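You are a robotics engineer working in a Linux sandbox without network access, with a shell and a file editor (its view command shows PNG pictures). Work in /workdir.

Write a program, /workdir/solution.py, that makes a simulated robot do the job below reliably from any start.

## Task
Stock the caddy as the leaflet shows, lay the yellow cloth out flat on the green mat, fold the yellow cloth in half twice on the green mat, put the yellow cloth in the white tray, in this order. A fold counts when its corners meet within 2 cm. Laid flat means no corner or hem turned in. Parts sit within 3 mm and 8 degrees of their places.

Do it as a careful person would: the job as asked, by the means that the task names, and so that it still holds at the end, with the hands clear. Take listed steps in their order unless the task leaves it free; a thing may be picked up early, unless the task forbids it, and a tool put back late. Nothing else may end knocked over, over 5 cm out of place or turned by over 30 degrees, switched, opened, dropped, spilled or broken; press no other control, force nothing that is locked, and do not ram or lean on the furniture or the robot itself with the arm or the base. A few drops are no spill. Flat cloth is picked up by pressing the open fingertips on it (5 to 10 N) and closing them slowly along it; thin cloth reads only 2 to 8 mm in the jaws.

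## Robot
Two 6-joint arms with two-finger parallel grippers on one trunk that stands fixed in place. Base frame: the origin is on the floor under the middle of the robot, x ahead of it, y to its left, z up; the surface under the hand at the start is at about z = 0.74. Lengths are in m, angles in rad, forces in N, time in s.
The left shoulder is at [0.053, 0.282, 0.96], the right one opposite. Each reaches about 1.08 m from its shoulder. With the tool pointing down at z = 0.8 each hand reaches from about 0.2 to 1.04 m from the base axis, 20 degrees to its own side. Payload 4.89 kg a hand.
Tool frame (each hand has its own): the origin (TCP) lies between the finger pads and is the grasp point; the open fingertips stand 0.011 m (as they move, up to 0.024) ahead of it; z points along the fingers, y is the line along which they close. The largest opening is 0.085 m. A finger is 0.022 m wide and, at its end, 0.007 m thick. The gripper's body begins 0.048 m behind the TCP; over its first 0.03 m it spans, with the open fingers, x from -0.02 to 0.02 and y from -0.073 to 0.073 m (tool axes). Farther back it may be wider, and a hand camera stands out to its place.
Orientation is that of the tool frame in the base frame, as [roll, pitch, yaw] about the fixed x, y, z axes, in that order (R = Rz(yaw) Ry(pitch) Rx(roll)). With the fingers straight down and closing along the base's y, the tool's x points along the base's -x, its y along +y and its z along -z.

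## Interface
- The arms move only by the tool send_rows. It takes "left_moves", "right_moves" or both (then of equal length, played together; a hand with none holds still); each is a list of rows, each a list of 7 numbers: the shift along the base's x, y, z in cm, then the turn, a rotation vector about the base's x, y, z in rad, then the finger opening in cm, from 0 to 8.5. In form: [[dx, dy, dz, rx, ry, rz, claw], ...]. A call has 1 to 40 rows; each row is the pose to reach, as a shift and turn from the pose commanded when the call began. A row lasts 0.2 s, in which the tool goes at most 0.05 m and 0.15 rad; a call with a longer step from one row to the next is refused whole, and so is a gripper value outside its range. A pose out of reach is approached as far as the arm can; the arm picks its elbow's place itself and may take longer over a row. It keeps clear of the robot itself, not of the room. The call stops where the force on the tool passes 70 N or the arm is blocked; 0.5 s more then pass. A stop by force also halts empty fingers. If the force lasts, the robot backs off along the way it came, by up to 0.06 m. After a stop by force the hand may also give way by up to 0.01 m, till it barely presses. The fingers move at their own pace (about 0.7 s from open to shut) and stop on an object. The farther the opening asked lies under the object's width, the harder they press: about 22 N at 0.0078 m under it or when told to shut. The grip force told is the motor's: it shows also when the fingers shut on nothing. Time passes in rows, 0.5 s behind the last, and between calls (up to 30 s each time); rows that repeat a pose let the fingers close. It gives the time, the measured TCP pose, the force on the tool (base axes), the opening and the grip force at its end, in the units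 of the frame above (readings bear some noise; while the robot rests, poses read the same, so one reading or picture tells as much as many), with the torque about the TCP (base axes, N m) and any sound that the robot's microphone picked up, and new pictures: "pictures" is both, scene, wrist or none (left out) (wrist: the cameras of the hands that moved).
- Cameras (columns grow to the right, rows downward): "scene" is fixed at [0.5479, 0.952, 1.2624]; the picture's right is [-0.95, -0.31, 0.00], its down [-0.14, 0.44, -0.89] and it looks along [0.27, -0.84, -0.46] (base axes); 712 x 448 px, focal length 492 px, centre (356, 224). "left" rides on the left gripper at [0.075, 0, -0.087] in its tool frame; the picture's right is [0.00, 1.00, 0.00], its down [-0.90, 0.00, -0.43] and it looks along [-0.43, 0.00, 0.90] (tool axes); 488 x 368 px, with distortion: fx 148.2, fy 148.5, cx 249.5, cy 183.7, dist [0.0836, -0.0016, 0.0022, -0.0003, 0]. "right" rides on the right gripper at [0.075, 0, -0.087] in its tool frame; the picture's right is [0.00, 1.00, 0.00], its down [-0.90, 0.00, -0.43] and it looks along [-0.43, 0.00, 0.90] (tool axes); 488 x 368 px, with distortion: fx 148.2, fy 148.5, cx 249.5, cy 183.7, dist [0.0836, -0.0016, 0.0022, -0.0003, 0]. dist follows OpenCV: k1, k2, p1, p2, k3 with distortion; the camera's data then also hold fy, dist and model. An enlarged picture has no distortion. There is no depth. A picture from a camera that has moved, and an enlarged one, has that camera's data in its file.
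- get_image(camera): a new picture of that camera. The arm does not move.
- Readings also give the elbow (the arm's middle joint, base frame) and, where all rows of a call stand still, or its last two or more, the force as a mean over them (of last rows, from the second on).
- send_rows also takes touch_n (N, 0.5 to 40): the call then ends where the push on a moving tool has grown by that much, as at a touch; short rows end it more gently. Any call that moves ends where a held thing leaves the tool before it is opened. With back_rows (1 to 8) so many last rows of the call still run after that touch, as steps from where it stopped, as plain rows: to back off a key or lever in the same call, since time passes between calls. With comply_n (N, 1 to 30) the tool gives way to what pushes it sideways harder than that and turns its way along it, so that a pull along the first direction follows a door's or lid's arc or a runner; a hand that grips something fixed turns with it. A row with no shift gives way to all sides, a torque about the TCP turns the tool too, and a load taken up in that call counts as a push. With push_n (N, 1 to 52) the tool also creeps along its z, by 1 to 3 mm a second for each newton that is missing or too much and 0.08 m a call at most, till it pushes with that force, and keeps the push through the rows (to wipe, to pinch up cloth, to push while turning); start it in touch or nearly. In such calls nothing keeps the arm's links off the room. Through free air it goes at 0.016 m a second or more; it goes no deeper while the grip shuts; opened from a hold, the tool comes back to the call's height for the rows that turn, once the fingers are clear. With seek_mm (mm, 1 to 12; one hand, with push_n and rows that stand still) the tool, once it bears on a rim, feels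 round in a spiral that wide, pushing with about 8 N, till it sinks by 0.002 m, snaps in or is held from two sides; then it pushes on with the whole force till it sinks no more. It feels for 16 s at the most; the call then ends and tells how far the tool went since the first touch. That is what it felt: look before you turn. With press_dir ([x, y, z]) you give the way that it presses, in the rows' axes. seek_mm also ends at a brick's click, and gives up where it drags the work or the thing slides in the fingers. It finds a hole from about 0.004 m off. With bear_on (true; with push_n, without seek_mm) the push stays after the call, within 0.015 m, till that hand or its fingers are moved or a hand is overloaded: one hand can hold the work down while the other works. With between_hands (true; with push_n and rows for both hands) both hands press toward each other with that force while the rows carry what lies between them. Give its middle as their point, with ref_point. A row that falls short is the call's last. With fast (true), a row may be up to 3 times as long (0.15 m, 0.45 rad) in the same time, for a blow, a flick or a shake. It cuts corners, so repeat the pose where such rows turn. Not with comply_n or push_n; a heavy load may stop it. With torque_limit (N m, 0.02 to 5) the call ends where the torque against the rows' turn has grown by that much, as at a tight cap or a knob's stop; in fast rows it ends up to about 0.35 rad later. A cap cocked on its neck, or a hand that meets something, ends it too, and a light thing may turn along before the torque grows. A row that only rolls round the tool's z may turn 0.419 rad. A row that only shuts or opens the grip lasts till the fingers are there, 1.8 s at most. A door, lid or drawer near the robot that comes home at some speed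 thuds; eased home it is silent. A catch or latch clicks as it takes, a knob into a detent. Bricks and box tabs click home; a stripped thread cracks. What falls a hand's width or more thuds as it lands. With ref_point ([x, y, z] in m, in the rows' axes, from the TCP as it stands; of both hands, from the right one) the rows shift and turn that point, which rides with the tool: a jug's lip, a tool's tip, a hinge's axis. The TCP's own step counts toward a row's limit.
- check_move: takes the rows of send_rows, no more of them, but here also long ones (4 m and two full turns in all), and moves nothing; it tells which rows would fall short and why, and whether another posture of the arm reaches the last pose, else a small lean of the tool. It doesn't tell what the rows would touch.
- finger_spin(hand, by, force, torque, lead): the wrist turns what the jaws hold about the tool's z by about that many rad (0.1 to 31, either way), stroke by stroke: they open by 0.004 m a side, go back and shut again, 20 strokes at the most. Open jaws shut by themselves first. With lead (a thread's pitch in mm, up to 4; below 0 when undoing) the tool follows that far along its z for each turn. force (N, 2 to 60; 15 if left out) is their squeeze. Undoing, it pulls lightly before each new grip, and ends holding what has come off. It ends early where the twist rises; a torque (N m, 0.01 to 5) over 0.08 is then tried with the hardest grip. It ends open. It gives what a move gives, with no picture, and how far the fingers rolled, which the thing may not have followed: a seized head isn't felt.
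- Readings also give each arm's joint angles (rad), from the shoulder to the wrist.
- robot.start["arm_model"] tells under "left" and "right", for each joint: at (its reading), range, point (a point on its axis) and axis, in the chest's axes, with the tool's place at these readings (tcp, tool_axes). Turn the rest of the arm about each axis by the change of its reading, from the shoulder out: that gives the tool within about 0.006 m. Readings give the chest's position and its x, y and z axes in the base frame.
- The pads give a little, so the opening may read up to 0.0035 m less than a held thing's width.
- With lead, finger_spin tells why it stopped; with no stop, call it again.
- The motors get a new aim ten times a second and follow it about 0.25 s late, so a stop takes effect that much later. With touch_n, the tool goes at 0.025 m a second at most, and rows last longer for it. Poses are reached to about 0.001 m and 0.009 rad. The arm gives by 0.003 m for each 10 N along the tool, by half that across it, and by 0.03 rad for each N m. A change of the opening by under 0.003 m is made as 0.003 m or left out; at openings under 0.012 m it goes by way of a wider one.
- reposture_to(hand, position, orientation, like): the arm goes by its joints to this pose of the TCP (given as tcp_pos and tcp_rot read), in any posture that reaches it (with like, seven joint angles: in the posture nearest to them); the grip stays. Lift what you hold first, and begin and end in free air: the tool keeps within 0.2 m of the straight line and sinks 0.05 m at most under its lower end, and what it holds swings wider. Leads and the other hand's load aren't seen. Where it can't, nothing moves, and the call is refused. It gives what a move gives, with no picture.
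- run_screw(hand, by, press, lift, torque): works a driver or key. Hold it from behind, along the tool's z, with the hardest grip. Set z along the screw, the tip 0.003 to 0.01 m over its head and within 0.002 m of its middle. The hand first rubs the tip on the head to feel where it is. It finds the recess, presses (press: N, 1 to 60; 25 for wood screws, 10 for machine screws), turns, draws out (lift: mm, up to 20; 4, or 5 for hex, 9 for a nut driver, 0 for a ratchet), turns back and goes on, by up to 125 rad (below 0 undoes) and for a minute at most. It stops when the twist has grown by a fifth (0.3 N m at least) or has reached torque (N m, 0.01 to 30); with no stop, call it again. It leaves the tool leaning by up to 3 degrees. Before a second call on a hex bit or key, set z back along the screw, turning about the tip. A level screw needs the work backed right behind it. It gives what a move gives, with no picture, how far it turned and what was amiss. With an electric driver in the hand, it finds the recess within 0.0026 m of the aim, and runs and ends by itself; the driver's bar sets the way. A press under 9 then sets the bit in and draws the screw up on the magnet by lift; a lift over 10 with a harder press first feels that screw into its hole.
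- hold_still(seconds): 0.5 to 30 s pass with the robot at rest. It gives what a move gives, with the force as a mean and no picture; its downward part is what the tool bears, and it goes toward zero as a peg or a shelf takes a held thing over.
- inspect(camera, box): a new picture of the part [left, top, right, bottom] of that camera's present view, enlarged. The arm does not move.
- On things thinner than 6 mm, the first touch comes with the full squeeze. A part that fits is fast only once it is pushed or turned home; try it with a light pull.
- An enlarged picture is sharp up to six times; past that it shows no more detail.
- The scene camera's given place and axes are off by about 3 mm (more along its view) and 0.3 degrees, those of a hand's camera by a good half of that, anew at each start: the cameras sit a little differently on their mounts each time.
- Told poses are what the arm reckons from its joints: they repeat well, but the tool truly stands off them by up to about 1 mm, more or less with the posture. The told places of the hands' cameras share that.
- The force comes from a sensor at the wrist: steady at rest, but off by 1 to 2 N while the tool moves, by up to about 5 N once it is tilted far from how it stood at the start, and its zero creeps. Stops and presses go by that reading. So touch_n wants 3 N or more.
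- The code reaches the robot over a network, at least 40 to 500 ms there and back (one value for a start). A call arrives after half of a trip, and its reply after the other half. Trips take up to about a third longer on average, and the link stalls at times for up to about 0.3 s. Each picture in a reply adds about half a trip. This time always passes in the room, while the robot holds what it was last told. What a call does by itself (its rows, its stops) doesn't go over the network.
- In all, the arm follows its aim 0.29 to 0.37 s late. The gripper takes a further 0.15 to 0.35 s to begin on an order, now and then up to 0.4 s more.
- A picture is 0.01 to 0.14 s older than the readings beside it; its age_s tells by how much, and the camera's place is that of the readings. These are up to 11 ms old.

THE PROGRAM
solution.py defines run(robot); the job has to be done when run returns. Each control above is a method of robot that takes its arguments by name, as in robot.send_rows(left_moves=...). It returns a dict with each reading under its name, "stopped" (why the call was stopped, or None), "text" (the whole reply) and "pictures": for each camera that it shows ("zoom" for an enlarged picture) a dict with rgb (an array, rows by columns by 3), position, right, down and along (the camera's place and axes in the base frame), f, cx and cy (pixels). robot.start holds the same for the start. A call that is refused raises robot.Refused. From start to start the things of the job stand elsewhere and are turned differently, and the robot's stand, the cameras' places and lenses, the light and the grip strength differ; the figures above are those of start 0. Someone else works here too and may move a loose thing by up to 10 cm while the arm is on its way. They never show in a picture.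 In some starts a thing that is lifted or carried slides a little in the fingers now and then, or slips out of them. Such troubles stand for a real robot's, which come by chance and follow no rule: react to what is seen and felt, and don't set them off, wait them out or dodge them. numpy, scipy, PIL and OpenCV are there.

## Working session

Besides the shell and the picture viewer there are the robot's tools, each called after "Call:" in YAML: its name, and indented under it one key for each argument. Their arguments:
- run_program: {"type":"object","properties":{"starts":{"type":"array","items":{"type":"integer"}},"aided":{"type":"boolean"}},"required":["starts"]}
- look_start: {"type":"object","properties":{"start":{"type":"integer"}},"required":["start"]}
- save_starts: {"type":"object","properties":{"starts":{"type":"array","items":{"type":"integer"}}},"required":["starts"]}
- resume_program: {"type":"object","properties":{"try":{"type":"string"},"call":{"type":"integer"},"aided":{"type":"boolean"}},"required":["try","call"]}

Start 0 reads:
time: 0.0
left_tcp_pos: [0.541, 0.2611, 1.0227]
left_tcp_rot: [3.141, 0.0, -3.142]
left_contact_force: [0.0, 0.0, 0.0]
left_torque: [0.0, 0.0, 0.0]
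left_grip_width: 0.0853
left_finger_force: 0.0
left_joint angles: [0.052, 0.037, 0.0, 1.845, 1.881, 1.571, 0.052]
left_elbow: [0.075, 0.412, 1.3849]
right_tcp_pos: [0.6758, -0.2925, 1.0228]
right_tcp_rot: [-3.141, 0.002, 3.142]
right_contact_force: [0.0, 0.0, 0.0]
right_torque: [0.0, 0.0, 0.0]
right_grip_width: 0.0853
right_finger_force: 0.1
right_joint angles: [-0.01, 0.323, 0.0, 1.503, 1.826, 1.571, -0.01]
right_elbow: [0.195, -0.4141, 1.3629]
chest position: [-0.0, 0.0, 0.9601]
chest axes: [[1.0, 0.0, 0.0], [0.0, 1.0, 0.0], [0.0, 0.0, 1.0]]
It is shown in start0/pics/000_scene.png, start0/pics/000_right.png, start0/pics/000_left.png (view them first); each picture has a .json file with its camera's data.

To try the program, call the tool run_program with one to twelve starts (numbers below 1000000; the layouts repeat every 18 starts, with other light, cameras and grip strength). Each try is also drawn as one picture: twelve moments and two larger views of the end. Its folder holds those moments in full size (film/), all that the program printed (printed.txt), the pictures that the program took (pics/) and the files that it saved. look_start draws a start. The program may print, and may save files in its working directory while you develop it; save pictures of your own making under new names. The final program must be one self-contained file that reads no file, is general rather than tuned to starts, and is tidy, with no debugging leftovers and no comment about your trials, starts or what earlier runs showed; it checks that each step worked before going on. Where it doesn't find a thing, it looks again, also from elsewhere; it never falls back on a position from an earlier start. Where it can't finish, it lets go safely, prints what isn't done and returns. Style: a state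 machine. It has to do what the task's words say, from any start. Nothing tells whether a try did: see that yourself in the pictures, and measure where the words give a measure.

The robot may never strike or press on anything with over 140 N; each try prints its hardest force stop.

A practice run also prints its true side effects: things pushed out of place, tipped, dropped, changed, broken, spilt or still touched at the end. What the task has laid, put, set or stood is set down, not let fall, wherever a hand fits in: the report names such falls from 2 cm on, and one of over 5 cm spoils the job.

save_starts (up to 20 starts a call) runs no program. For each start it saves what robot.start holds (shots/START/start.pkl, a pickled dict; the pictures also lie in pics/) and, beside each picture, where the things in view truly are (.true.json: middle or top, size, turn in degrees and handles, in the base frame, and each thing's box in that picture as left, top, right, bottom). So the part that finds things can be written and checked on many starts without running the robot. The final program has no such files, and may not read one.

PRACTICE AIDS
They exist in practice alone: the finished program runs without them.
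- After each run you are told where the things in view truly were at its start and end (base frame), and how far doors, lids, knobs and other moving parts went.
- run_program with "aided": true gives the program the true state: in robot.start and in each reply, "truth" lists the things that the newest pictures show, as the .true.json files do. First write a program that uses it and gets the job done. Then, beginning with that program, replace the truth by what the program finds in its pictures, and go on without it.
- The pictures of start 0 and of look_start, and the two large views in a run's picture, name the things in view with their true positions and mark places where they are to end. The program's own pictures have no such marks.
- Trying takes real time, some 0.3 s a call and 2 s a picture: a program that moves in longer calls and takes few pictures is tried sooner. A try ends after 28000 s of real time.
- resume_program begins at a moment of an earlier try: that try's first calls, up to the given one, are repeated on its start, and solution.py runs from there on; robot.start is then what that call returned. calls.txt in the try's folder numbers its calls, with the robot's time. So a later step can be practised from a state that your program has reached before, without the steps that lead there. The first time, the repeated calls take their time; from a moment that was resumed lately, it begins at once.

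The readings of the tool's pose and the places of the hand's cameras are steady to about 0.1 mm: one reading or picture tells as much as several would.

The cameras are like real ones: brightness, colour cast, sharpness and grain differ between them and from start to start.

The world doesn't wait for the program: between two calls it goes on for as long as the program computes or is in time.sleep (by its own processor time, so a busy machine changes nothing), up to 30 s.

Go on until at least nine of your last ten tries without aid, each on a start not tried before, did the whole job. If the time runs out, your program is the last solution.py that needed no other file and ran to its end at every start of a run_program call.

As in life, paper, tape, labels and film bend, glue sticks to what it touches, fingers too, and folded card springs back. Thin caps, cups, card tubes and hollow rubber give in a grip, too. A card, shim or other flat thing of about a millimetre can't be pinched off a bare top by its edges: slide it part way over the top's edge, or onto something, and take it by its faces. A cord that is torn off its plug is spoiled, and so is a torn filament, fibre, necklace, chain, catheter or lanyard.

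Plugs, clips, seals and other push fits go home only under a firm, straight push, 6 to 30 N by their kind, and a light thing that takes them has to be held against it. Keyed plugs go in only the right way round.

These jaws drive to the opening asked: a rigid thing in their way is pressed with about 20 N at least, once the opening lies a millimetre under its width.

```bash
cd /workdir; ls -laR . | head -50; cat start0/pics/*.json; nproc; free -g; python3 -V; python3 -c "import cv2, scipy, numpy; print(cv2.__version__, scipy.__version__, numpy.__version__)"; pip list 2>/dev/null
```

```text
.:
total 16
drwxr-xr-x  4 agent agent 4096 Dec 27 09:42 .
drwxr-xr-x 22 root  root  4096 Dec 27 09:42 ..
drwxr-xr-x  2 agent agent 4096 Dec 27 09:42 pics
drwxr-xr-x  3 agent agent 4096 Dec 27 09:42 start0

./pics:
total 8
drwxr-xr-x 2 agent agent 4096 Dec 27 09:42 .
drwxr-xr-x 4 agent agent 4096 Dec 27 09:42 ..

./start0:
total 12
drwxr-xr-x 3 agent agent 4096 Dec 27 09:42 .
drwxr-xr-x 4 agent agent 4096 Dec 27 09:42 ..
drwxr-xr-x 2 agent agent 4096 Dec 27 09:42 pics

./start0/pics:
total 948
drwxr-xr-x 2 agent agent   4096 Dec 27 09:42 .
drwxr-xr-x 3 agent agent   4096 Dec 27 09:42 ..
-rw-r--r-- 1 agent agent    275 Jan  1  1970 000_left.json
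-rw-r--r-- 1 agent agent 262700 Jan  1  1970 000_left.png
-rw-r--r-- 1 agent agent    276 Jan  1  1970 000_right.json
-rw-r--r-- 1 agent agent 228605 Jan  1  1970 000_right.png
-rw-r--r-- 1 agent agent    198 Jan  1  1970 000_scene.json
-rw-r--r-- 1 agent agent 454105 Jan  1  1970 000_scene.png
{"position": [0.4663, 0.2616, 1.1093], "right": [-0.0006, 1.0, -0.0011], "down": [0.9026, 0.001, 0.4305], "along": [0.4305, -0.0007, -0.9026], "f": 148.2, "cx": 249.5, "cy": 183.7, "fy": 148.5, "dist": [0.0836, -0.0016, 0.0022, -0.0003, 0], "model": "radial", "age_s": 0.027}{"position": [0.6007, -0.2924, 1.1108], "right": [-0.0009, 1.0, -0.0007], "down": [0.9022, 0.001, 0.4313], "along": [0.4313, -0.0002, -0.9022], "f": 148.2, "cx": 249.5, "cy": 183.7, "fy": 148.5, "dist": [0.0836, -0.0016, 0.0022, -0.0003, 0], "model": "radial", "age_s": 0.029}{"position": [0.5479, 0.952, 1.2624], "right": [-0.9517, -0.3071, 0.0], "down": [-0.1415, 0.4386, -0.8875], "along": [0.2725, -0.8446, -0.4608], "f": 492.5, "cx": 356.0, "cy": 224.0, "age_s": 0.048}2
               total        used        free      shared  buff/cache   available
Mem:               3           0           3           0           0           3
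Swap:              0           0           0
Python 3.13.15
4.12.0 1.16.1 2.3.5
```

View /workdir/start0/pics/000_scene.png

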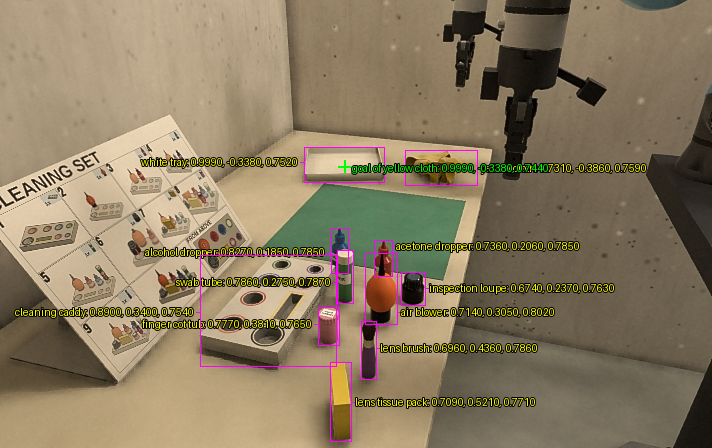

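View /workdir/start0/pics/000_right.png

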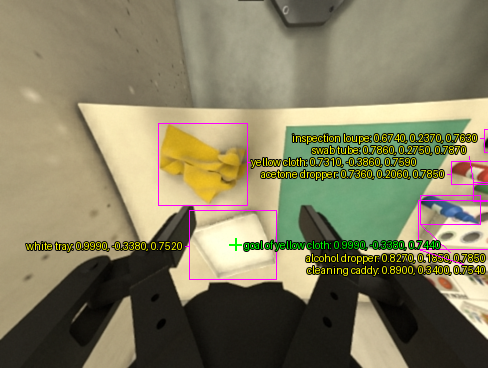

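View /workdir/start0/pics/000_left.png

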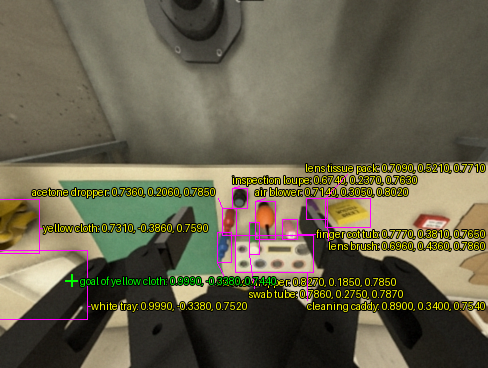

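Call:
save_starts:
  starts: [0,1,2,3,4,5,6,7,8,9,10,11,12,13,14,15,16,17]

```text
shots/0: start.pkl, pics/000_scene.true.json, pics/000_right.true.json, pics/000_left.true.json
shots/1: start.pkl, pics/000_scene.true.json, pics/000_right.true.json, pics/000_left.true.json
shots/2: start.pkl, pics/000_scene.true.json, pics/000_right.true.json, pics/000_left.true.json
shots/3: start.pkl, pics/000_scene.true.json, pics/000_right.true.json, pics/000_left.true.json
shots/4: start.pkl, pics/000_scene.true.json, pics/000_right.true.json, pics/000_left.true.json
shots/5: start.pkl, pics/000_scene.true.json, pics/000_right.true.json, pics/000_left.true.json
shots/6: start.pkl, pics/000_scene.true.json, pics/000_right.true.json, pics/000_left.true.json
shots/7: start.pkl, pics/000_scene.true.json, pics/000_right.true.json, pics/000_left.true.json
shots/8: start.pkl, pics/000_scene.true.json, pics/000_right.true.json, pics/000_left.true.json
shots/9: start.pkl, pics/000_scene.true.json, pics/000_right.true.json, pics/000_left.true.json
shots/10: start.pkl, pics/000_scene.true.json, pics/000_right.true.json, pics/000_left.true.json
shots/11: start.pkl, pics/000_scene.true.json, pics/000_right.true.json, pics/000_left.true.json
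shots/12: start.pkl, pics/000_scene.true.json, pics/000_right.true.json, pics/000_left.true.json
shots/13: start.pkl, pics/000_scene.true.json, pics/000_right.true.json, pics/000_left.true.json
shots/14: start.pkl, pics/000_scene.true.json, pics/000_right.true.json, pics/000_left.true.json
shots/15: start.pkl, pics/000_scene.true.json, pics/000_right.true.json, pics/000_left.true.json
shots/16: start.pkl, pics/000_scene.true.json, pics/000_right.true.json, pics/000_left.true.json
shots/17: start.pkl, pics/000_scene.true.json, pics/000_right.true.json, pics/000_left.true.json
```

```bash
cd /workdir; ls shots/0 shots/0/pics; cat shots/0/pics/000_scene.true.json; echo; python3 -c "
import pickle
d=pickle.load(open('shots/0/start.pkl','rb'))
for k,v in d.items():
    if k=='pictures':
        for c,p in v.items(): print(c,{kk:(vv if kk!='rgb' else vv.shape) for kk,vv in p.items()})
    else: print(k,repr(v))
"
```

```text
shots/0:
pics
start.pkl

shots/0/pics:
000_left.json
000_left.png
000_left.true.json
000_right.json
000_right.png
000_right.true.json
000_scene.json
000_scene.png
000_scene.true.json
{"time_s": 0.0, "things": [{"name": "air blower", "centre": [0.714, 0.305, 0.802], "size": [0.052, 0.052, 0.125], "yaw": -87.0, "tilt": 0, "foot_top_z": [0.74, 0.865], "box": [365, 253, 397, 324]}, {"name": "acetone dropper", "centre": [0.736, 0.206, 0.785], "size": [0.032, 0.032, 0.09], "yaw": 82.0, "tilt": 0, "foot_top_z": [0.74, 0.83], "box": [374, 240, 392, 276]}, {"name": "alcohol dropper", "centre": [0.827, 0.185, 0.785], "size": [0.032, 0.032, 0.09], "yaw": 103.0, "tilt": 0, "foot_top_z": [0.74, 0.83], "box": [331, 228, 348, 273]}, {"name": "swab tube", "centre": [0.786, 0.275, 0.787], "size": [0.027, 0.027, 0.095], "yaw": 131.0, "tilt": 0, "foot_top_z": [0.74, 0.835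], "box": [337, 250, 353, 303]}, {"name": "inspection loupe", "centre": [0.674, 0.237, 0.763], "size": [0.04, 0.04, 0.046], "yaw": -80.0, "tilt": 0, "foot_top_z": [0.74, 0.786], "box": [401, 272, 425, 305]}, {"name": "lens tissue pack", "centre": [0.709, 0.521, 0.771], "size": [0.07, 0.02, 0.062], "yaw": 114.0, "tilt": 0, "foot_top_z": [0.74, 0.802], "box": [330, 362, 351, 441]}, {"name": "finger cot tub", "centre": [0.777, 0.381, 0.765], "size": [0.032, 0.032, 0.05], "yaw": -3.0, "tilt": 0, "foot_top_z": [0.74, 0.79], "box": [318, 307, 339, 345]}, {"name": "lens brush", "centre": [0.696, 0.436, 0.786], "size": [0.021, 0.021, 0.092], "yaw": -100.0, "tilt": 0, "foot_top_z": [0.74, 0.832], "box": [361, 321, 376, 379]}, {"name": "yellow cloth", "centre": [0.731, -0.386, 0.759], "corners": [[0.683, -0.299, 0.743], [0.627, -0.472, 0.741], [0.72, -0.513, 0.747], [0.829, -0.4, 0.756]], "top_z": 0.799, "own_corners": [[0.697, -0.3, 0.741], [0.743, -0.351, 0.741], [0.735, -0.356, 0.778], [0.627, -0.472, 0.741]], "lies_open": 0.29, "box": [405, 150, 477, 185]}, {"name": "green mat", "top": [0.82, -0.02, 0.742], "size": [0.37, 0.38], "yaw": -90.0}, {"name": "white tray", "top": [0.999, -0.338, 0.744], "size": [0.21, 0.21], "yaw": -70.0}, {"name": "white tray", "centre": [0.999, -0.338, 0.752], "size": [0.22, 0.22, 0.025], "yaw": -70.0, "tilt": 0, "foot_top_z": [0.74, 0.765], "box": [304, 147, 384, 182]}, {"name": "cleaning caddy", "centre": [0.89, 0.34, 0.754], "size": [0.245, 0.13, 0.028], "yaw": -90.0, "tilt": 0, "foot_top_z": [0.74, 0.768], "box": [200, 255, 336, 366]}]}
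stopped None
text 'time: 0.0\nleft_tcp_pos: [0.541, 0.2611, 1.0227]\nleft_tcp_rot: [3.141, 0.0, -3.142]\nleft_contact_force: [0.0, 0.0, 0.0]\nleft_torque: [0.0, 0.0, 0.0]\nleft_grip_width: 0.0853\nleft_finger_force: 0.0\nleft_joint angles: [0.052, 0.037, 0.0, 1.845, 1.881, 1.571, 0.052]\nleft_elbow: [0.075, 0.412, 1.3849]\nright_tcp_pos: [0.6758, -0.2925, 1.0228]\nright_tcp_rot: [-3.141, 0.002, 3.142]\nright_contact_force: [0.0, 0.0, 0.0]\nright_torque: [0.0, 0.0, 0.0]\nright_grip_width: 0.0853\nright_finger_force: 0.1\nright_joint angles: [-0.01, 0.323, 0.0, 1.503, 1.826, 1.571, -0.01]\nright_elbow: [0.195, -0.4141, 1.3629]\nchest position: [-0.0, 0.0, 0.9601]\nchest axes: [[1.0, 0.0, 0.0], [0.0, 1.0, 0.0], [0.0, 0.0, 1.0]]'
time 0.0
left_tcp_pos [0.541, 0.2611, 1.0227]
left_tcp_rot [3.141, 0.0, -3.142]
left_contact_force [0.0, 0.0, 0.0]
left_torque [0.0, 0.0, 0.0]
left_grip_width 0.0853
left_finger_force 0.0
left_joint angles [0.052, 0.037, 0.0, 1.845, 1.881, 1.571, 0.052]
left_elbow [0.075, 0.412, 1.3849]
right_tcp_pos [0.6758, -0.2925, 1.0228]
right_tcp_rot [-3.141, 0.002, 3.142]
right_contact_force [0.0, 0.0, 0.0]
right_torque [0.0, 0.0, 0.0]
right_grip_width 0.0853
right_finger_force 0.1
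right_joint angles [-0.01, 0.323, 0.0, 1.503, 1.826, 1.571, -0.01]
right_elbow [0.195, -0.4141, 1.3629]
chest position [-0.0, 0.0, 0.9601]
chest axes [[1.0, 0.0, 0.0], [0.0, 1.0, 0.0], [0.0, 0.0, 1.0]]
scene {'position': array([0.5479, 0.952 , 1.2624]), 'right': array([-0.9517, -0.3071,  0.    ]), 'down': array([-0.1415,  0.4386, -0.8875]), 'along': array([ 0.2725, -0.8446, -0.4608]), 'f': 492.5, 'cx': 356.0, 'cy': 224.0, 'age_s': 0.048, 'rgb': (448, 712, 3)}
right {'position': array([ 0.6007, -0.2924,  1.1108]), 'right': array([-9.e-04,  1.e+00, -7.e-04]), 'down': array([0.9022, 0.001 , 0.4313]), 'along': array([ 4.313e-01, -2.000e-04, -9.022e-01]), 'f': 148.2, 'cx': 249.5, 'cy': 183.7, 'fy': 148.5, 'dist': array([ 0.0836, -0.0016,  0.0022, -0.0003,  0.    ]), 'model': 'radial', 'age_s': 0.029, 'rgb': (368, 488, 3)}
left {'position': array([0.4663, 0.2616, 1.1093]), 'right': array([-6.0e-04,  1.0e+00, -1.1e-03]), 'down': array([0.9026, 0.001 , 0.4305]), 'along': array([ 4.305e-01, -7.000e-04, -9.026e-01]), 'f': 148.2, 'cx': 249.5, 'cy': 183.7, 'fy': 148.5, 'dist': array([ 0.0836, -0.0016,  0.0022, -0.0003,  0.    ]), 'model': 'radial', 'age_s': 0.027, 'rgb': (368, 488, 3)}
arm_model {'left': {'at': [0.05184, 0.03613, 0.0, 1.84551, 1.88216, 1.57062, 0.05166], 'range': [[-2.96706, 2.96706], [-1.65806, 1.95477], [0.0, 0.0], [0.03491, 2.86234], [-1.15192, 4.76475], [-2.96706, 2.96706], [-3.05433, 3.05433]], 'point': [[0.06, 0.42, 0.0], [0.0529, 0.2822, 0.0], [0.0529, 0.2822, 0.0], [0.075, 0.4122, 0.4247], [0.4477, 0.3929, 0.3048], [0.4411, 0.2661, 0.3048], [0.541, 0.2609, 0.2049]], 'axis': [[0.0, 0.0, -1.0], [0.0518, 0.9987, 0.0], [0.0, 0.0, 0.0], [0.0518, 0.9987, 0.0], [-0.0518, -0.9987, 0.0], [0.9987, -0.0518, 0.0004], [-0.0004, 0.0001, 1.0]], 'slides': [False, False, False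, False, False, False, False], 'tcp': [0.5411, 0.2609, 0.0628], 'tool_axes': [[-1.0, 0.0002, -0.0004], [0.0002, 1.0, -0.0001], [0.0004, -0.0001, -1.0]]}, 'right': {'at': [-0.01065, 0.32254, 0.0, 1.50203, 1.82579, 1.57062, -0.011], 'range': [[-2.96706, 2.96706], [-1.65806, 1.95477], [0.0, 0.0], [0.03491, 2.86234], [-1.15192, 4.76475], [-2.96706, 2.96706], [-3.05433, 3.05433]], 'point': [[0.06, -0.42, 0.0], [0.0615, -0.282, 0.0], [0.0615, -0.282, 0.0], [0.1948, -0.4144, 0.4031], [0.5742, -0.4185, 0.3047], [0.5756, -0.2915, 0.3047], [0.6757, -0.2925, 0.2049]], 'axis': [[0.0, 0.0, 1.0], [0.0107, 0.9999, 0.0], [0.0, 0.0, 0.0], [0.0107, 0.9999, 0.0], [-0.0107, -0.9999, 0.0], [-0.9999, 0.0107, -0.0014], [0.0014, 0.0002, -1.0]], 'slides': [False, False, False, False, False, False, False], 'tcp': [0.6759, -0.2925, 0.0628], 'tool_axes': [[-1.0, -0.0003, -0.0014], [-0.0003, 1.0, 0.0002], [0.0014, 0.0002, -1.0]]}}
```

```bash
cd /workdir; mkdir -p tmp; python3 -c "
import pickle,cv2,numpy as np
for j in range(3):
    ims=[]
    for s in range(6*j,6*j+6):
        d=pickle.load(open(f'shots/{s}/start.pkl','rb'))
        im=d['pictures']['scene']['rgb'][:,:,::-1].copy()
        cv2.putText(im,str(s),(10,30),0,1,(0,0,255),2)
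        ims.append(im)
    cv2.imwrite(f'tmp/sheet{j}.png',np.vstack([np.hstack(ims[i:i+2]) for i in (0,2,4)]))
"
```

```text
(no output)
```

View /workdir/tmp/sheet0.png

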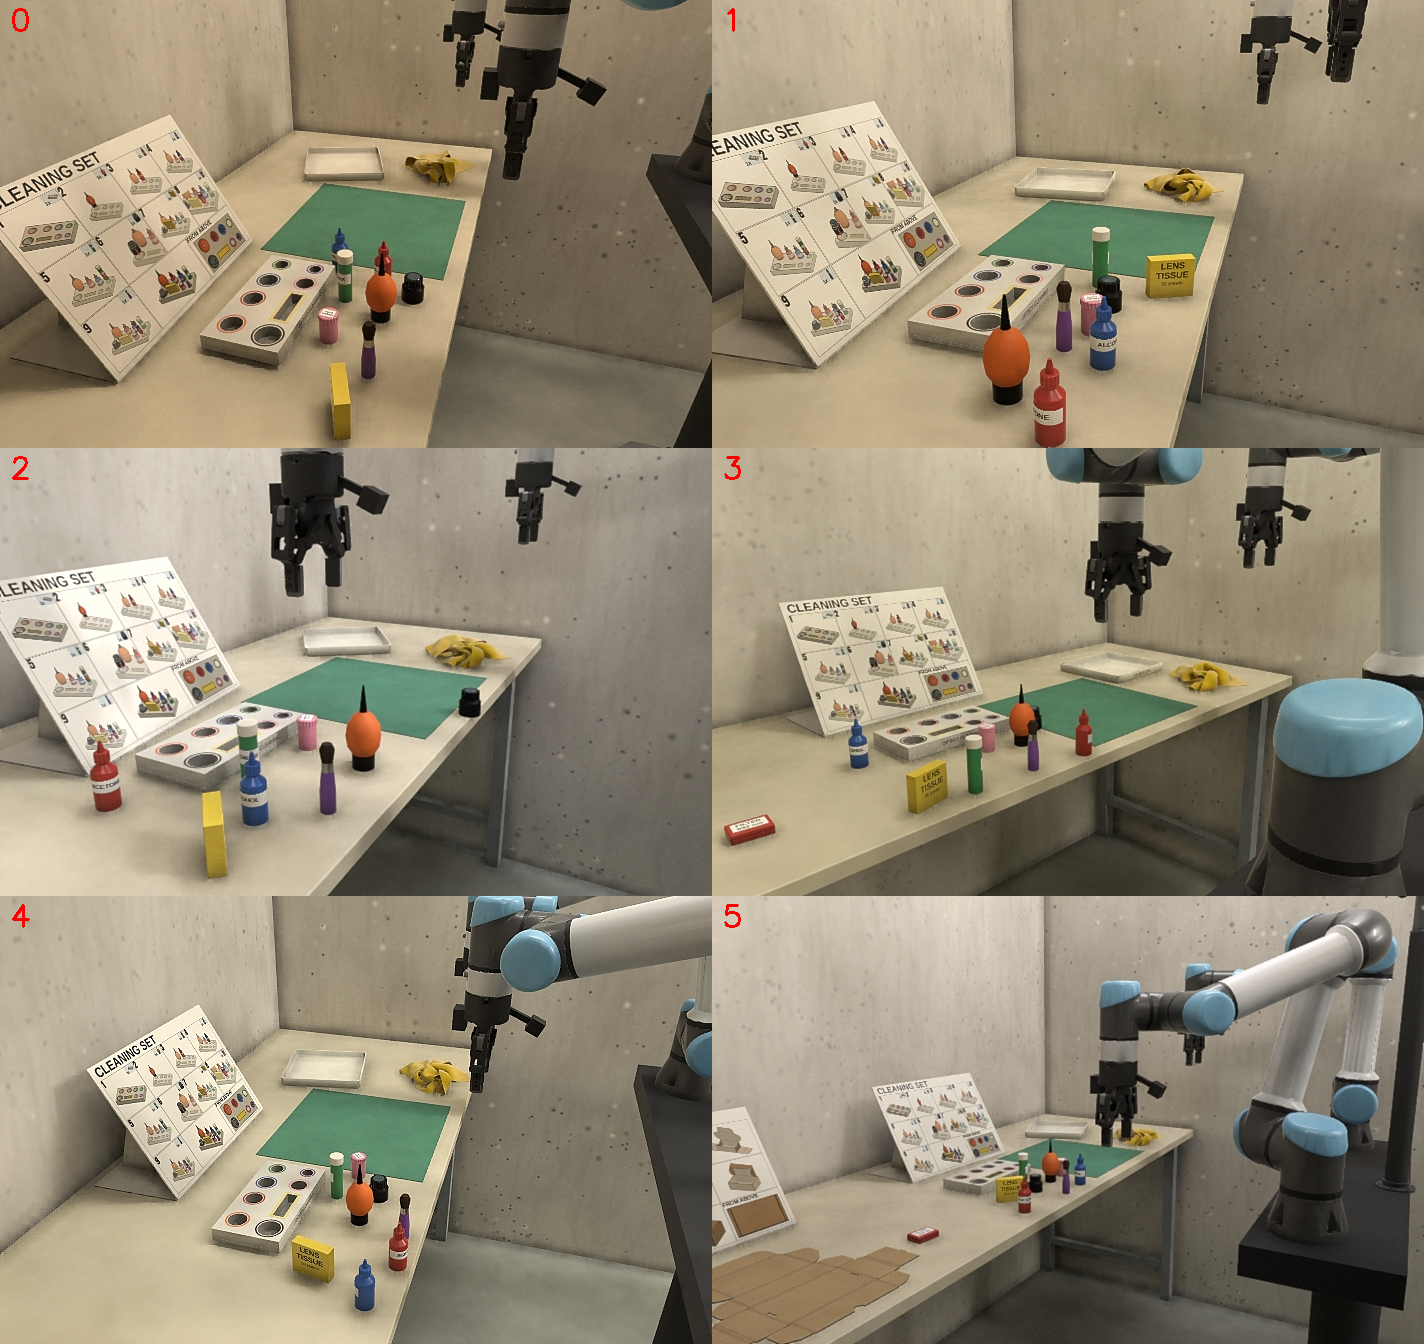

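View /workdir/tmp/sheet1.png

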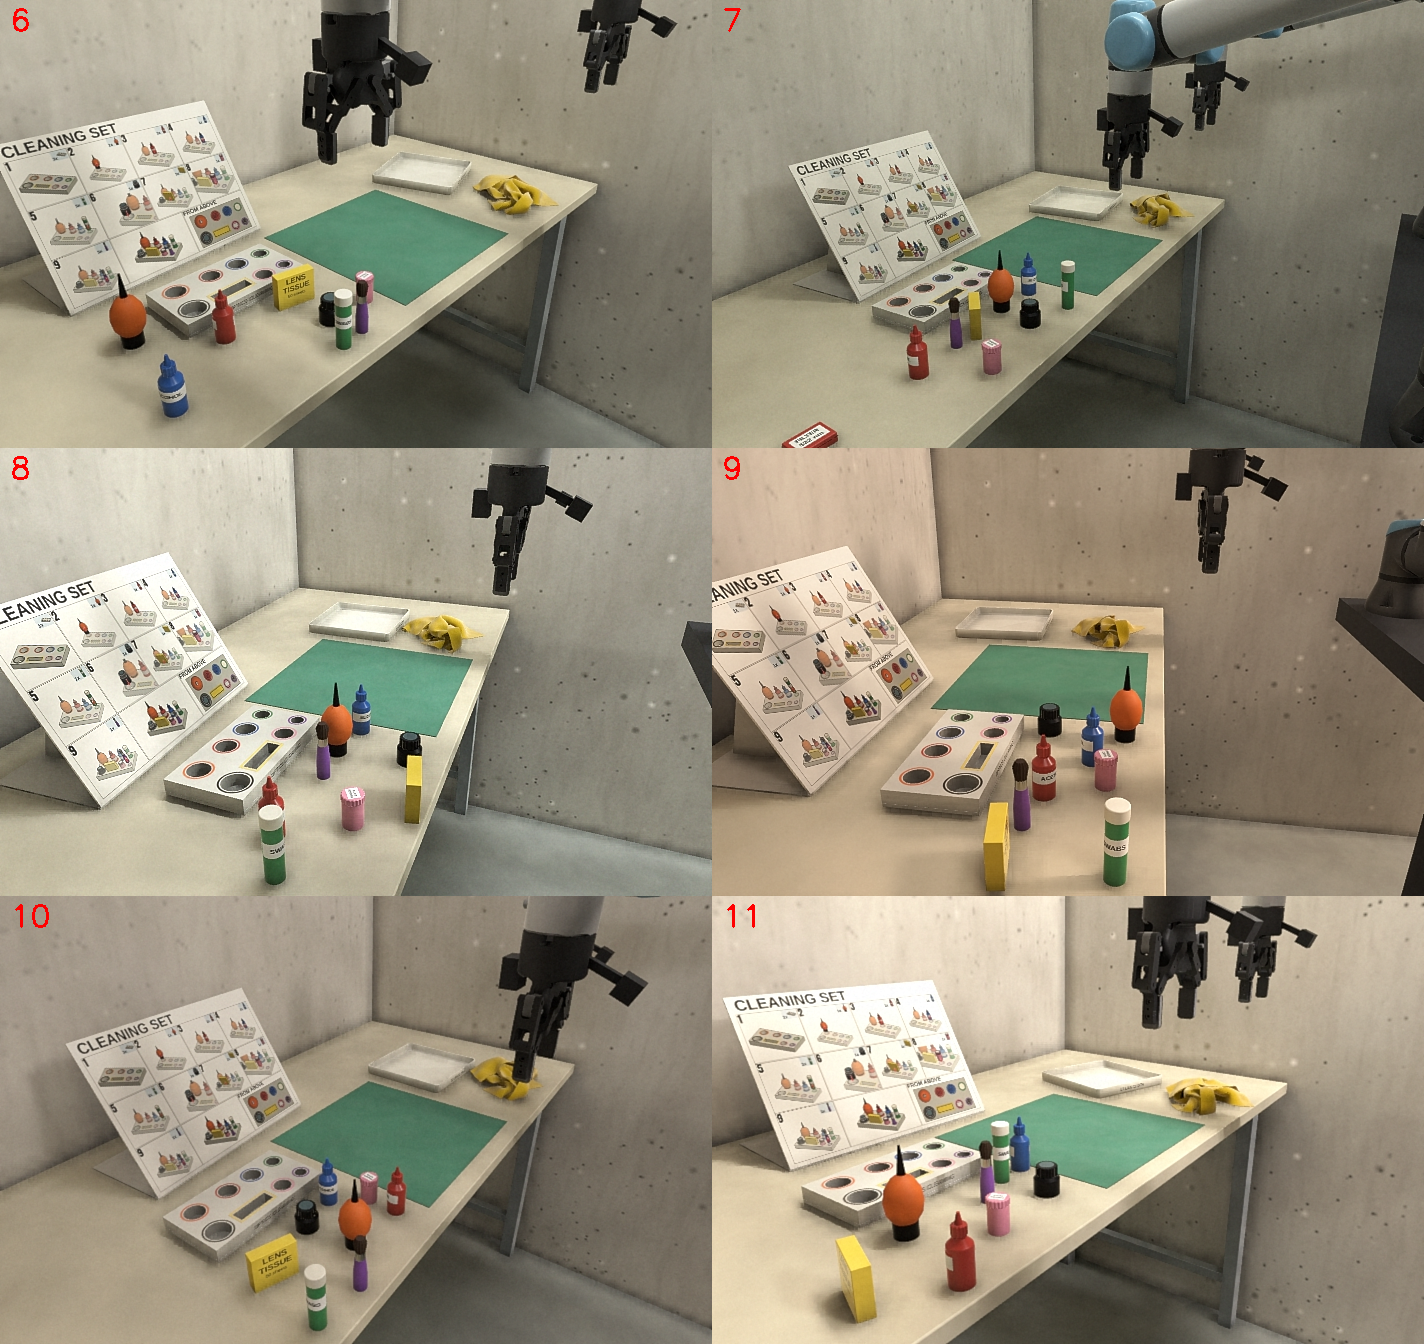

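View /workdir/tmp/sheet2.png

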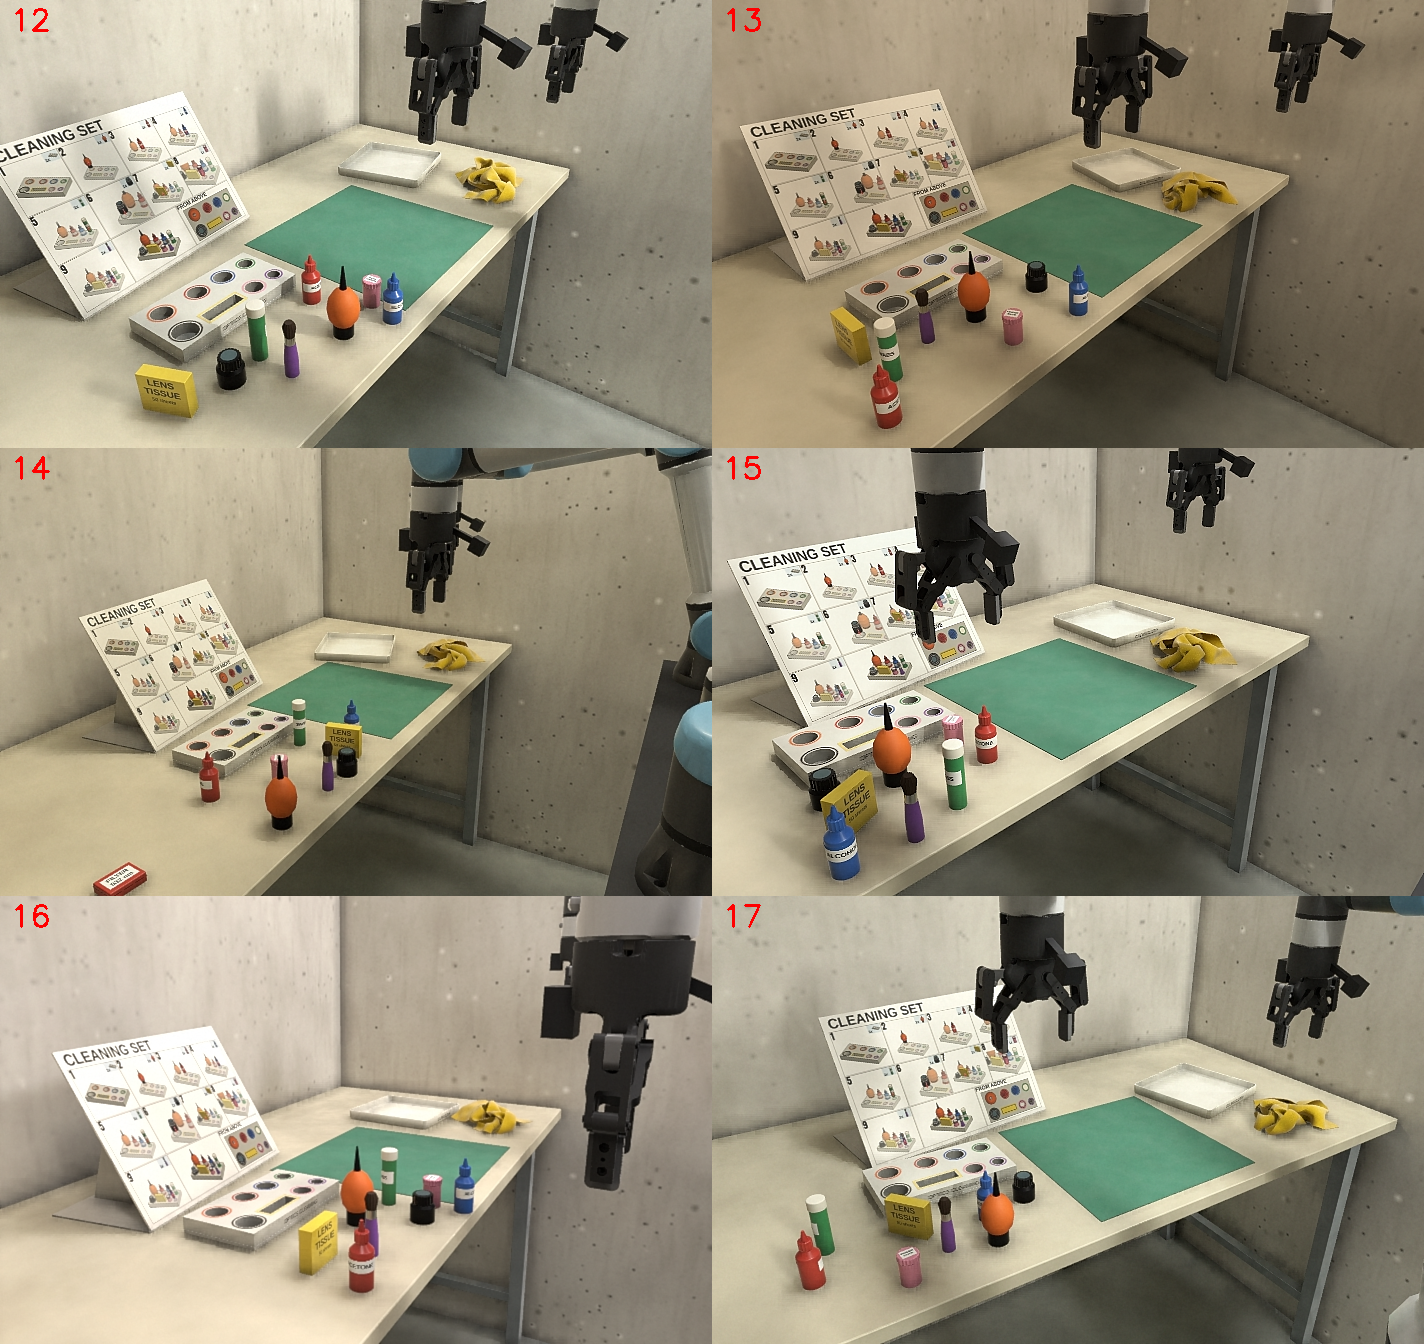

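```bash
cd /workdir; python3 -c "
import json,pickle
for s in range(18):
    th={}
    for c in ['scene','left','right']:
        for t in json.load(open(f'shots/{s}/pics/000_{c}.true.json'))['things']:
            th[t['name']+('T' if 'top' in t else '')]=t
    d=pickle.load(open(f'shots/{s}/start.pkl','rb'))
    print('==',s,d['left_tcp_pos'],d['right_tcp_pos'],d['pictures']['scene']['position'],d['pictures']['scene']['f'],d['pictures']['left']['f'],d['chest position'])
    print('; '.join(f\"{k[:9]} {t.get('centre',t.get('top'))} {t.get('yaw')}\"+(' '+str(t.get('size')) if s<1 or 'mat' in k or 'tray' in k else '') + (f\" open {t['lies_open']}\" if 'lies_open' in t else '') for k,t in sorted(th.items()) if k!='white trayT'))
"
```

```text
== 0 [0.541, 0.2611, 1.0227] [0.6758, -0.2925, 1.0228] [0.5479 0.952  1.2624] 492.5 148.2 [-0.0, 0.0, 0.9601]
acetone d [0.736, 0.206, 0.785] 82.0 [0.032, 0.032, 0.09]; air blowe [0.714, 0.305, 0.802] -87.0 [0.052, 0.052, 0.125]; alcohol d [0.827, 0.185, 0.785] 103.0 [0.032, 0.032, 0.09]; cleaning  [0.89, 0.34, 0.754] -90.0 [0.245, 0.13, 0.028]; finger co [0.777, 0.381, 0.765] -3.0 [0.032, 0.032, 0.05]; green mat [0.82, -0.02, 0.742] -90.0 [0.37, 0.38]; inspectio [0.674, 0.237, 0.763] -80.0 [0.04, 0.04, 0.046]; lens brus [0.696, 0.436, 0.786] -100.0 [0.021, 0.021, 0.092]; lens tiss [0.709, 0.521, 0.771] 114.0 [0.07, 0.02, 0.062]; swab tube [0.786, 0.275, 0.787] 131.0 [0.027, 0.027, 0.095]; white tra [0.999, -0.338, 0.752] -70.0 [0.22, 0.22, 0.025]; yellow cl [0.731, -0.386, 0.759] None None open 0.29
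== 1 [0.5142, 0.2227, 1.0801] [0.6072, -0.2282, 0.9982] [0.5821 1.0346 1.13  ] 583.7 148.2 [0.0, 0.0002, 0.9599]
acetone d [0.76, 0.582, 0.785] 126.0; air blowe [0.829, 0.534, 0.802] 78.0; alcohol d [0.748, 0.435, 0.785] -114.0; finger co [0.784, 0.362, 0.765] 28.0; inspectio [0.782, 0.289, 0.763] -80.0; lens brus [0.805, 0.416, 0.786] -81.0; lens tiss [0.706, 0.213, 0.771] -151.0; swab tube [0.816, 0.217, 0.787] 15.0; yellow cl [0.774, -0.375, 0.757] None open 0.24
== 2 [0.7129, 0.355, 1.0126] [0.5881, -0.3095, 1.0344] [0.3342 0.9604 1.1096] 560.1 148.2 [0.0001, 0.0, 0.96]
acetone d [0.912, 0.545, 0.785] -122.0; air blowe [0.675, 0.298, 0.802] 11.0; alcohol d [0.726, 0.484, 0.785] 168.0; cleaning  [0.89, 0.34, 0.754] -90.0; finger co [0.784, 0.277, 0.765] -65.0; green mat [0.82, -0.02, 0.742] -90.0 [0.37, 0.38]; inspectio [0.601, 0.021, 0.763] 76.0; lens brus [0.658, 0.426, 0.786] -96.0; lens tiss [0.716, 0.566, 0.771] 134.0; swab tube [0.782, 0.422, 0.787] -135.0; yellow cl [0.73, -0.333, 0.757] None open 0.26
== 3 [0.5366, 0.1622, 1.0221] [0.4995, -0.2537, 1.0878] [-0.1288  0.9662  1.1834] 615.4 148.2 [0.0, 0.0002, 0.96]
acetone d [0.623, 0.156, 0.785] 19.0; air blowe [0.745, 0.204, 0.802] 85.0; alcohol d [0.877, 0.483, 0.785] -155.0; finger co [0.77, 0.273, 0.765] 15.0; green mat [0.82, -0.07, 0.742] -90.0 [0.37, 0.38]; inspectio [0.798, 0.128, 0.764] 34.0; lens brus [0.636, 0.274, 0.786] -95.0; lens tiss [0.653, 0.484, 0.771] -76.0; swab tube [0.637, 0.403, 0.787] 43.0; yellow cl [0.739, -0.445, 0.758] None open 0.3
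== 4 [0.5328, 0.1763, 1.0202] [0.5992, -0.3013, 0.9896] [0.4522 1.1881 1.4507] 615.4 148.2 [0.0001, 0.0001, 0.9599]
acetone d [0.621, 0.379, 0.785] -100.0; air blowe [0.719, 0.278, 0.802] -97.0; alcohol d [0.65, 0.483, 0.785] 34.0; finger co [0.765, 0.13, 0.765] -42.0; green mat [0.82, -0.07, 0.742] -90.0 [0.37, 0.38]; inspectio [0.705, 0.195, 0.763] -122.0; lens brus [0.629, 0.302, 0.786] -92.0; lens tiss [0.751, 0.44, 0.771] -11.0; swab tube [0.785, 0.213, 0.787] 52.0; yellow cl [0.708, -0.403, 0.758] None open 0.27
== 5 [0.402, 0.5909, 0.9886] [0.5112, -0.2296, 1.0613] [-0.0835  1.6696  1.2543] 615.4 148.2 [0.0002, 0.0002, 0.9599]
acetone d [0.707, 0.46, 0.785] -130.0; air blowe [0.781, 0.209, 0.802] -16.0; alcohol d [0.695, 0.191, 0.785] 140.0; finger co [0.786, 0.14, 0.765] -67.0; green mat [0.87, -0.07, 0.742] -90.0 [0.37, 0.38]; inspectio [0.771, 0.308, 0.763] -100.0; lens brus [0.689, 0.284, 0.786] -109.0; lens tiss [0.785, 0.409, 0.771] 47.0; swab tube [0.823, 0.289, 0.787] 0.0; yellow cl [0.771, -0.395, 0.758] None open 0.31
== 6 [0.6477, 0.3294, 1.0715] [0.5568, -0.2306, 1.0772] [0.2302 0.7895 1.2654] 535.7 148.2 [-0.0, -0.0, 0.9598]
acetone d [0.836, 0.424, 0.785] 69.0; air blowe [0.932, 0.526, 0.802] -87.0; alcohol d [0.761, 0.556, 0.785] -146.0; cleaning  [0.94, 0.34, 0.754] -90.0; finger co [0.745, 0.198, 0.765] -87.0; green mat [0.87, -0.02, 0.742] -90.0 [0.37, 0.38]; inspectio [0.747, 0.28, 0.763] 89.0; lens brus [0.691, 0.266, 0.786] -101.0; lens tiss [0.83, 0.284, 0.771] -103.0; swab tube [0.687, 0.313, 0.787] -136.0; yellow cl [0.766, -0.376, 0.757] None open 0.3
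== 7 [0.6031, 0.2102, 1.012] [0.6222, -0.3007, 1.0302] [0.1689 1.1888 1.3   ] 615.4 148.2 [-0.0001, -0.0003, 0.9601]
acetone d [0.798, 0.562, 0.785] 101.0; air blowe [0.815, 0.31, 0.802] -40.0; alcohol d [0.81, 0.221, 0.785] -75.0; cleaning  [0.94, 0.34, 0.754] -90.0; finger co [0.704, 0.493, 0.765] 166.0; green mat [0.87, -0.02, 0.742] -90.0 [0.37, 0.38]; inspectio [0.735, 0.331, 0.763] 83.0; lens brus [0.803, 0.462, 0.786] -96.0; lens tiss [0.808, 0.402, 0.771] 130.0; swab tube [0.708, 0.237, 0.787] 93.0; yellow cl [0.773, -0.378, 0.759] None open 0.25
== 8 [0.5444, 0.1329, 1.0279] [0.568, -0.2973, 0.9971] [0.4776 0.9014 1.2149] 531.9 148.2 [0.0, 0.0002, 0.96]
acetone d [0.771, 0.43, 0.785] -159.0; air blowe [0.771, 0.219, 0.802] -117.0; alcohol d [0.758, 0.141, 0.785] -93.0; finger co [0.683, 0.374, 0.765] -55.0; green mat [0.82, -0.07, 0.742] -90.0 [0.37, 0.38]; inspectio [0.654, 0.203, 0.763] -70.0; lens brus [0.764, 0.288, 0.786] -69.0; lens tiss [0.618, 0.311, 0.771] 104.0; swab tube [0.733, 0.493, 0.787] -97.0; yellow cl [0.733, -0.369, 0.759] None open 0.28
== 9 [0.6009, 0.2322, 1.0235] [0.5635, -0.2071, 1.0529] [0.6792 1.0743 1.1623] 556.5 148.2 [-0.0, -0.0001, 0.9601]
acetone d [0.805, 0.45, 0.785] -109.0; air blowe [0.709, 0.272, 0.802] 57.0; alcohol d [0.752, 0.354, 0.785] 64.0; finger co [0.727, 0.415, 0.765] 109.0; green mat [0.87, 0.03, 0.742] -90.0 [0.37, 0.38]; inspectio [0.832, 0.269, 0.763] 149.0; lens brus [0.819, 0.521, 0.786] -87.0; lens tiss [0.827, 0.598, 0.771] 101.0; swab tube [0.7, 0.594, 0.787] 168.0; yellow cl [0.787, -0.271, 0.758] None open 0.26
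== 10 [0.5421, 0.1417, 1.056] [0.6565, -0.3469, 1.0008] [0.3886 0.7274 1.2862] 491.4 148.2 [-0.0001, 0.0001, 0.96]
acetone d [0.725, 0.153, 0.785] 93.0; air blowe [0.734, 0.259, 0.802] 102.0; alcohol d [0.834, 0.199, 0.785] -170.0; finger co [0.778, 0.156, 0.765] -6.0; green mat [0.87, -0.07, 0.742] -90.0 [0.37, 0.38]; inspectio [0.82, 0.273, 0.763] -50.0; lens brus [0.678, 0.325, 0.786] -95.0; lens tiss [0.787, 0.384, 0.771] 70.0; swab tube [0.687, 0.407, 0.787] 177.0; white tra [0.981, -0.402, 0.752] -92.0 [0.22, 0.22, 0.025]; yellow cl [0.754, -0.436, 0.761] None open 0.24
== 11 [0.5158, 0.22, 1.0212] [0.5694, -0.2342, 1.0002] [0.2032 0.864  1.1246] 593.0 148.2 [-0.0001, 0.0001, 0.9599]
acetone d [0.629, 0.471, 0.785] 69.0; air blowe [0.764, 0.437, 0.802] 108.0; alcohol d [0.787, 0.182, 0.785] 60.0; finger co [0.676, 0.358, 0.765] 23.0; green mat [0.82, -0.02, 0.742] -90.0 [0.37, 0.38]; inspectio [0.695, 0.23, 0.763] -20.0; lens brus [0.747, 0.302, 0.786] -121.0; lens tiss [0.693, 0.56, 0.771] 158.0; swab tube [0.779, 0.236, 0.787] -88.0; yellow cl [0.703, -0.34, 0.759] None open 0.25
== 12 [0.5736, 0.1896, 1.0765] [0.5543, -0.2611, 1.0313] [0.2694 0.8129 1.2915] 543.1 148.2 [-0.0001, -0.0, 0.9602]
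acetone d [0.778, 0.231, 0.785] -68.0; air blowe [0.679, 0.272, 0.802] 70.0; alcohol d [0.637, 0.196, 0.785] -85.0; finger co [0.688, 0.181, 0.765] 7.0; green mat [0.82, -0.02, 0.742] -90.0 [0.37, 0.38]; inspectio [0.746, 0.445, 0.763] -90.0; lens brus [0.686, 0.385, 0.786] -54.0; lens tiss [0.773, 0.527, 0.771] -158.0; swab tube [0.749, 0.386, 0.787] 45.0; yellow cl [0.72, -0.392, 0.758] None open 0.28
== 13 [0.6304, 0.2685, 1.061] [0.5382, -0.1587, 1.0388] [0.2217 0.8383 1.2629] 532.0 148.2 [-0.0001, 0.0, 0.96]
acetone d [0.722, 0.611, 0.785] -41.0; air blowe [0.806, 0.394, 0.802] -130.0; alcohol d [0.688, 0.271, 0.785] -43.0; finger co [0.716, 0.395, 0.765] -154.0; green mat [0.87, 0.03, 0.742] -90.0 [0.37, 0.38]; inspectio [0.791, 0.263, 0.763] -55.0; lens brus [0.817, 0.481, 0.786] -117.0; lens tiss [0.879, 0.571, 0.771] 177.0; swab tube [0.787, 0.563, 0.787] -155.0; yellow cl [0.781, -0.27, 0.76] None open 0.24
== 14 [0.5211, 0.2068, 1.0673] [0.6824, -0.2765, 1.0467] [0.1346 1.1749 1.3065] 615.4 148.2 [-0.0, 0.0, 0.9599]
acetone d [0.803, 0.476, 0.785] 111.0; air blowe [0.647, 0.483, 0.802] -121.0; alcohol d [0.703, 0.154, 0.785] 174.0; finger co [0.731, 0.372, 0.765] -57.0; green mat [0.82, -0.07, 0.742] -90.0 [0.37, 0.38]; inspectio [0.64, 0.284, 0.763] -9.0; lens brus [0.642, 0.35, 0.786] -96.0; lens tiss [0.684, 0.221, 0.771] 13.0; swab tube [0.786, 0.225, 0.787] -109.0; white tra [0.988, -0.386, 0.752] -69.0 [0.22, 0.22, 0.025]; yellow cl [0.713, -0.432, 0.759] None open 0.28
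== 15 [0.6433, 0.316, 0.9922] [0.6745, -0.2159, 1.0433] [0.1095 0.6837 1.2089] 569.4 148.2 [0.0, -0.0002, 0.96]
acetone d [0.714, 0.24, 0.785] -163.0; air blowe [0.759, 0.368, 0.802] 1.0; alcohol d [0.642, 0.5, 0.785] -103.0; cleaning  [0.89, 0.34, 0.754] -90.0; finger co [0.777, 0.255, 0.765] -57.0; green mat [0.82, -0.02, 0.742] -90.0 [0.37, 0.38]; inspectio [0.78, 0.459, 0.763] -40.0; lens brus [0.633, 0.414, 0.786] -116.0; lens tiss [0.708, 0.457, 0.771] -65.0; swab tube [0.651, 0.339, 0.787] 159.0; white tra [0.974, -0.36, 0.752] -95.0 [0.22, 0.22, 0.025]; yellow cl [0.731, -0.31, 0.759] None open 0.27
== 16 [0.4177, 0.5809, 0.9978] [0.5849, -0.3372, 1.0333] [0.3858 1.0453 1.1326] 615.4 148.2 [-0.0001, 0.0, 0.9601]
acetone d [0.699, 0.428, 0.785] -167.0; air blowe [0.794, 0.257, 0.802] -64.0; alcohol d [0.662, 0.134, 0.785] -87.0; finger co [0.715, 0.139, 0.765] -90.0; green mat [0.87, -0.07, 0.742] -90.0 [0.37, 0.38]; inspectio [0.707, 0.202, 0.763] -107.0; lens brus [0.727, 0.345, 0.786] -80.0; lens tiss [0.778, 0.399, 0.771] -89.0; swab tube [0.783, 0.162, 0.787] 123.0; yellow cl [0.775, -0.428, 0.759] None open 0.27
== 17 [0.6182, 0.2925, 1.0813] [0.5844, -0.1989, 1.0117] [-0.0048  0.6374  1.3119] 581.1 148.2 [0.0, 0.0001, 0.9598]
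acetone d [0.728, 0.593, 0.785] 71.0; air blowe [0.676, 0.33, 0.802] -2.0; alcohol d [0.741, 0.317, 0.785] -140.0; cleaning  [0.89, 0.34, 0.754] -90.0; finger co [0.659, 0.476, 0.765] -86.0; green mat [0.82, -0.02, 0.742] -90.0 [0.37, 0.38]; inspectio [0.762, 0.238, 0.763] 16.0; lens brus [0.698, 0.403, 0.786] -71.0; lens tiss [0.768, 0.439, 0.771] 40.0; swab tube [0.792, 0.563, 0.787] 125.0; yellow cl [0.727, -0.405, 0.759] None open 0.26
```

```bash
cd /workdir; cat > solution.py <<'EOF'
import numpy as np, time
def run(robot):
    r=robot.inspect(camera='scene', box=[0,110,260,390])
    print(r['text'])
    print({k:v for k,v in r['pictures']['zoom'].items() if k!='rgb'}, r['pictures']['zoom']['rgb'].shape)
    # left hand over the caddy
    rows=[[37*i/12,8*i/12,0,0,0,0,8.5] for i in range(1,13)]
    rr=[[10*i/12,-9*i/12,-5*i/12,0,0,0,8.5] for i in range(1,13)]
    r=robot.send_rows(left_moves=rows,right_moves=rr,pictures='both')
    print(r['text'])
    print([k for k in r])
    r=robot.inspect(camera='left', box=[150,60,350,220])
    print(r['text'])
    print({k:v for k,v in r['pictures']['zoom'].items() if k!='rgb'}, r['pictures']['zoom']['rgb'].shape)
    r=robot.inspect(camera='right', box=[150,60,350,220])
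    rows=[[-12*i/8,0,0,0,-0.9*i/8,0,8.5] for i in range(1,9)]
    r=robot.send_rows(left_moves=rows,pictures='wrist')
    print(r['text'])
    r=robot.inspect(camera='left', box=[130,60,370,260])
    print(r.get('truth'))
EOF
```

```text
(no output)
```

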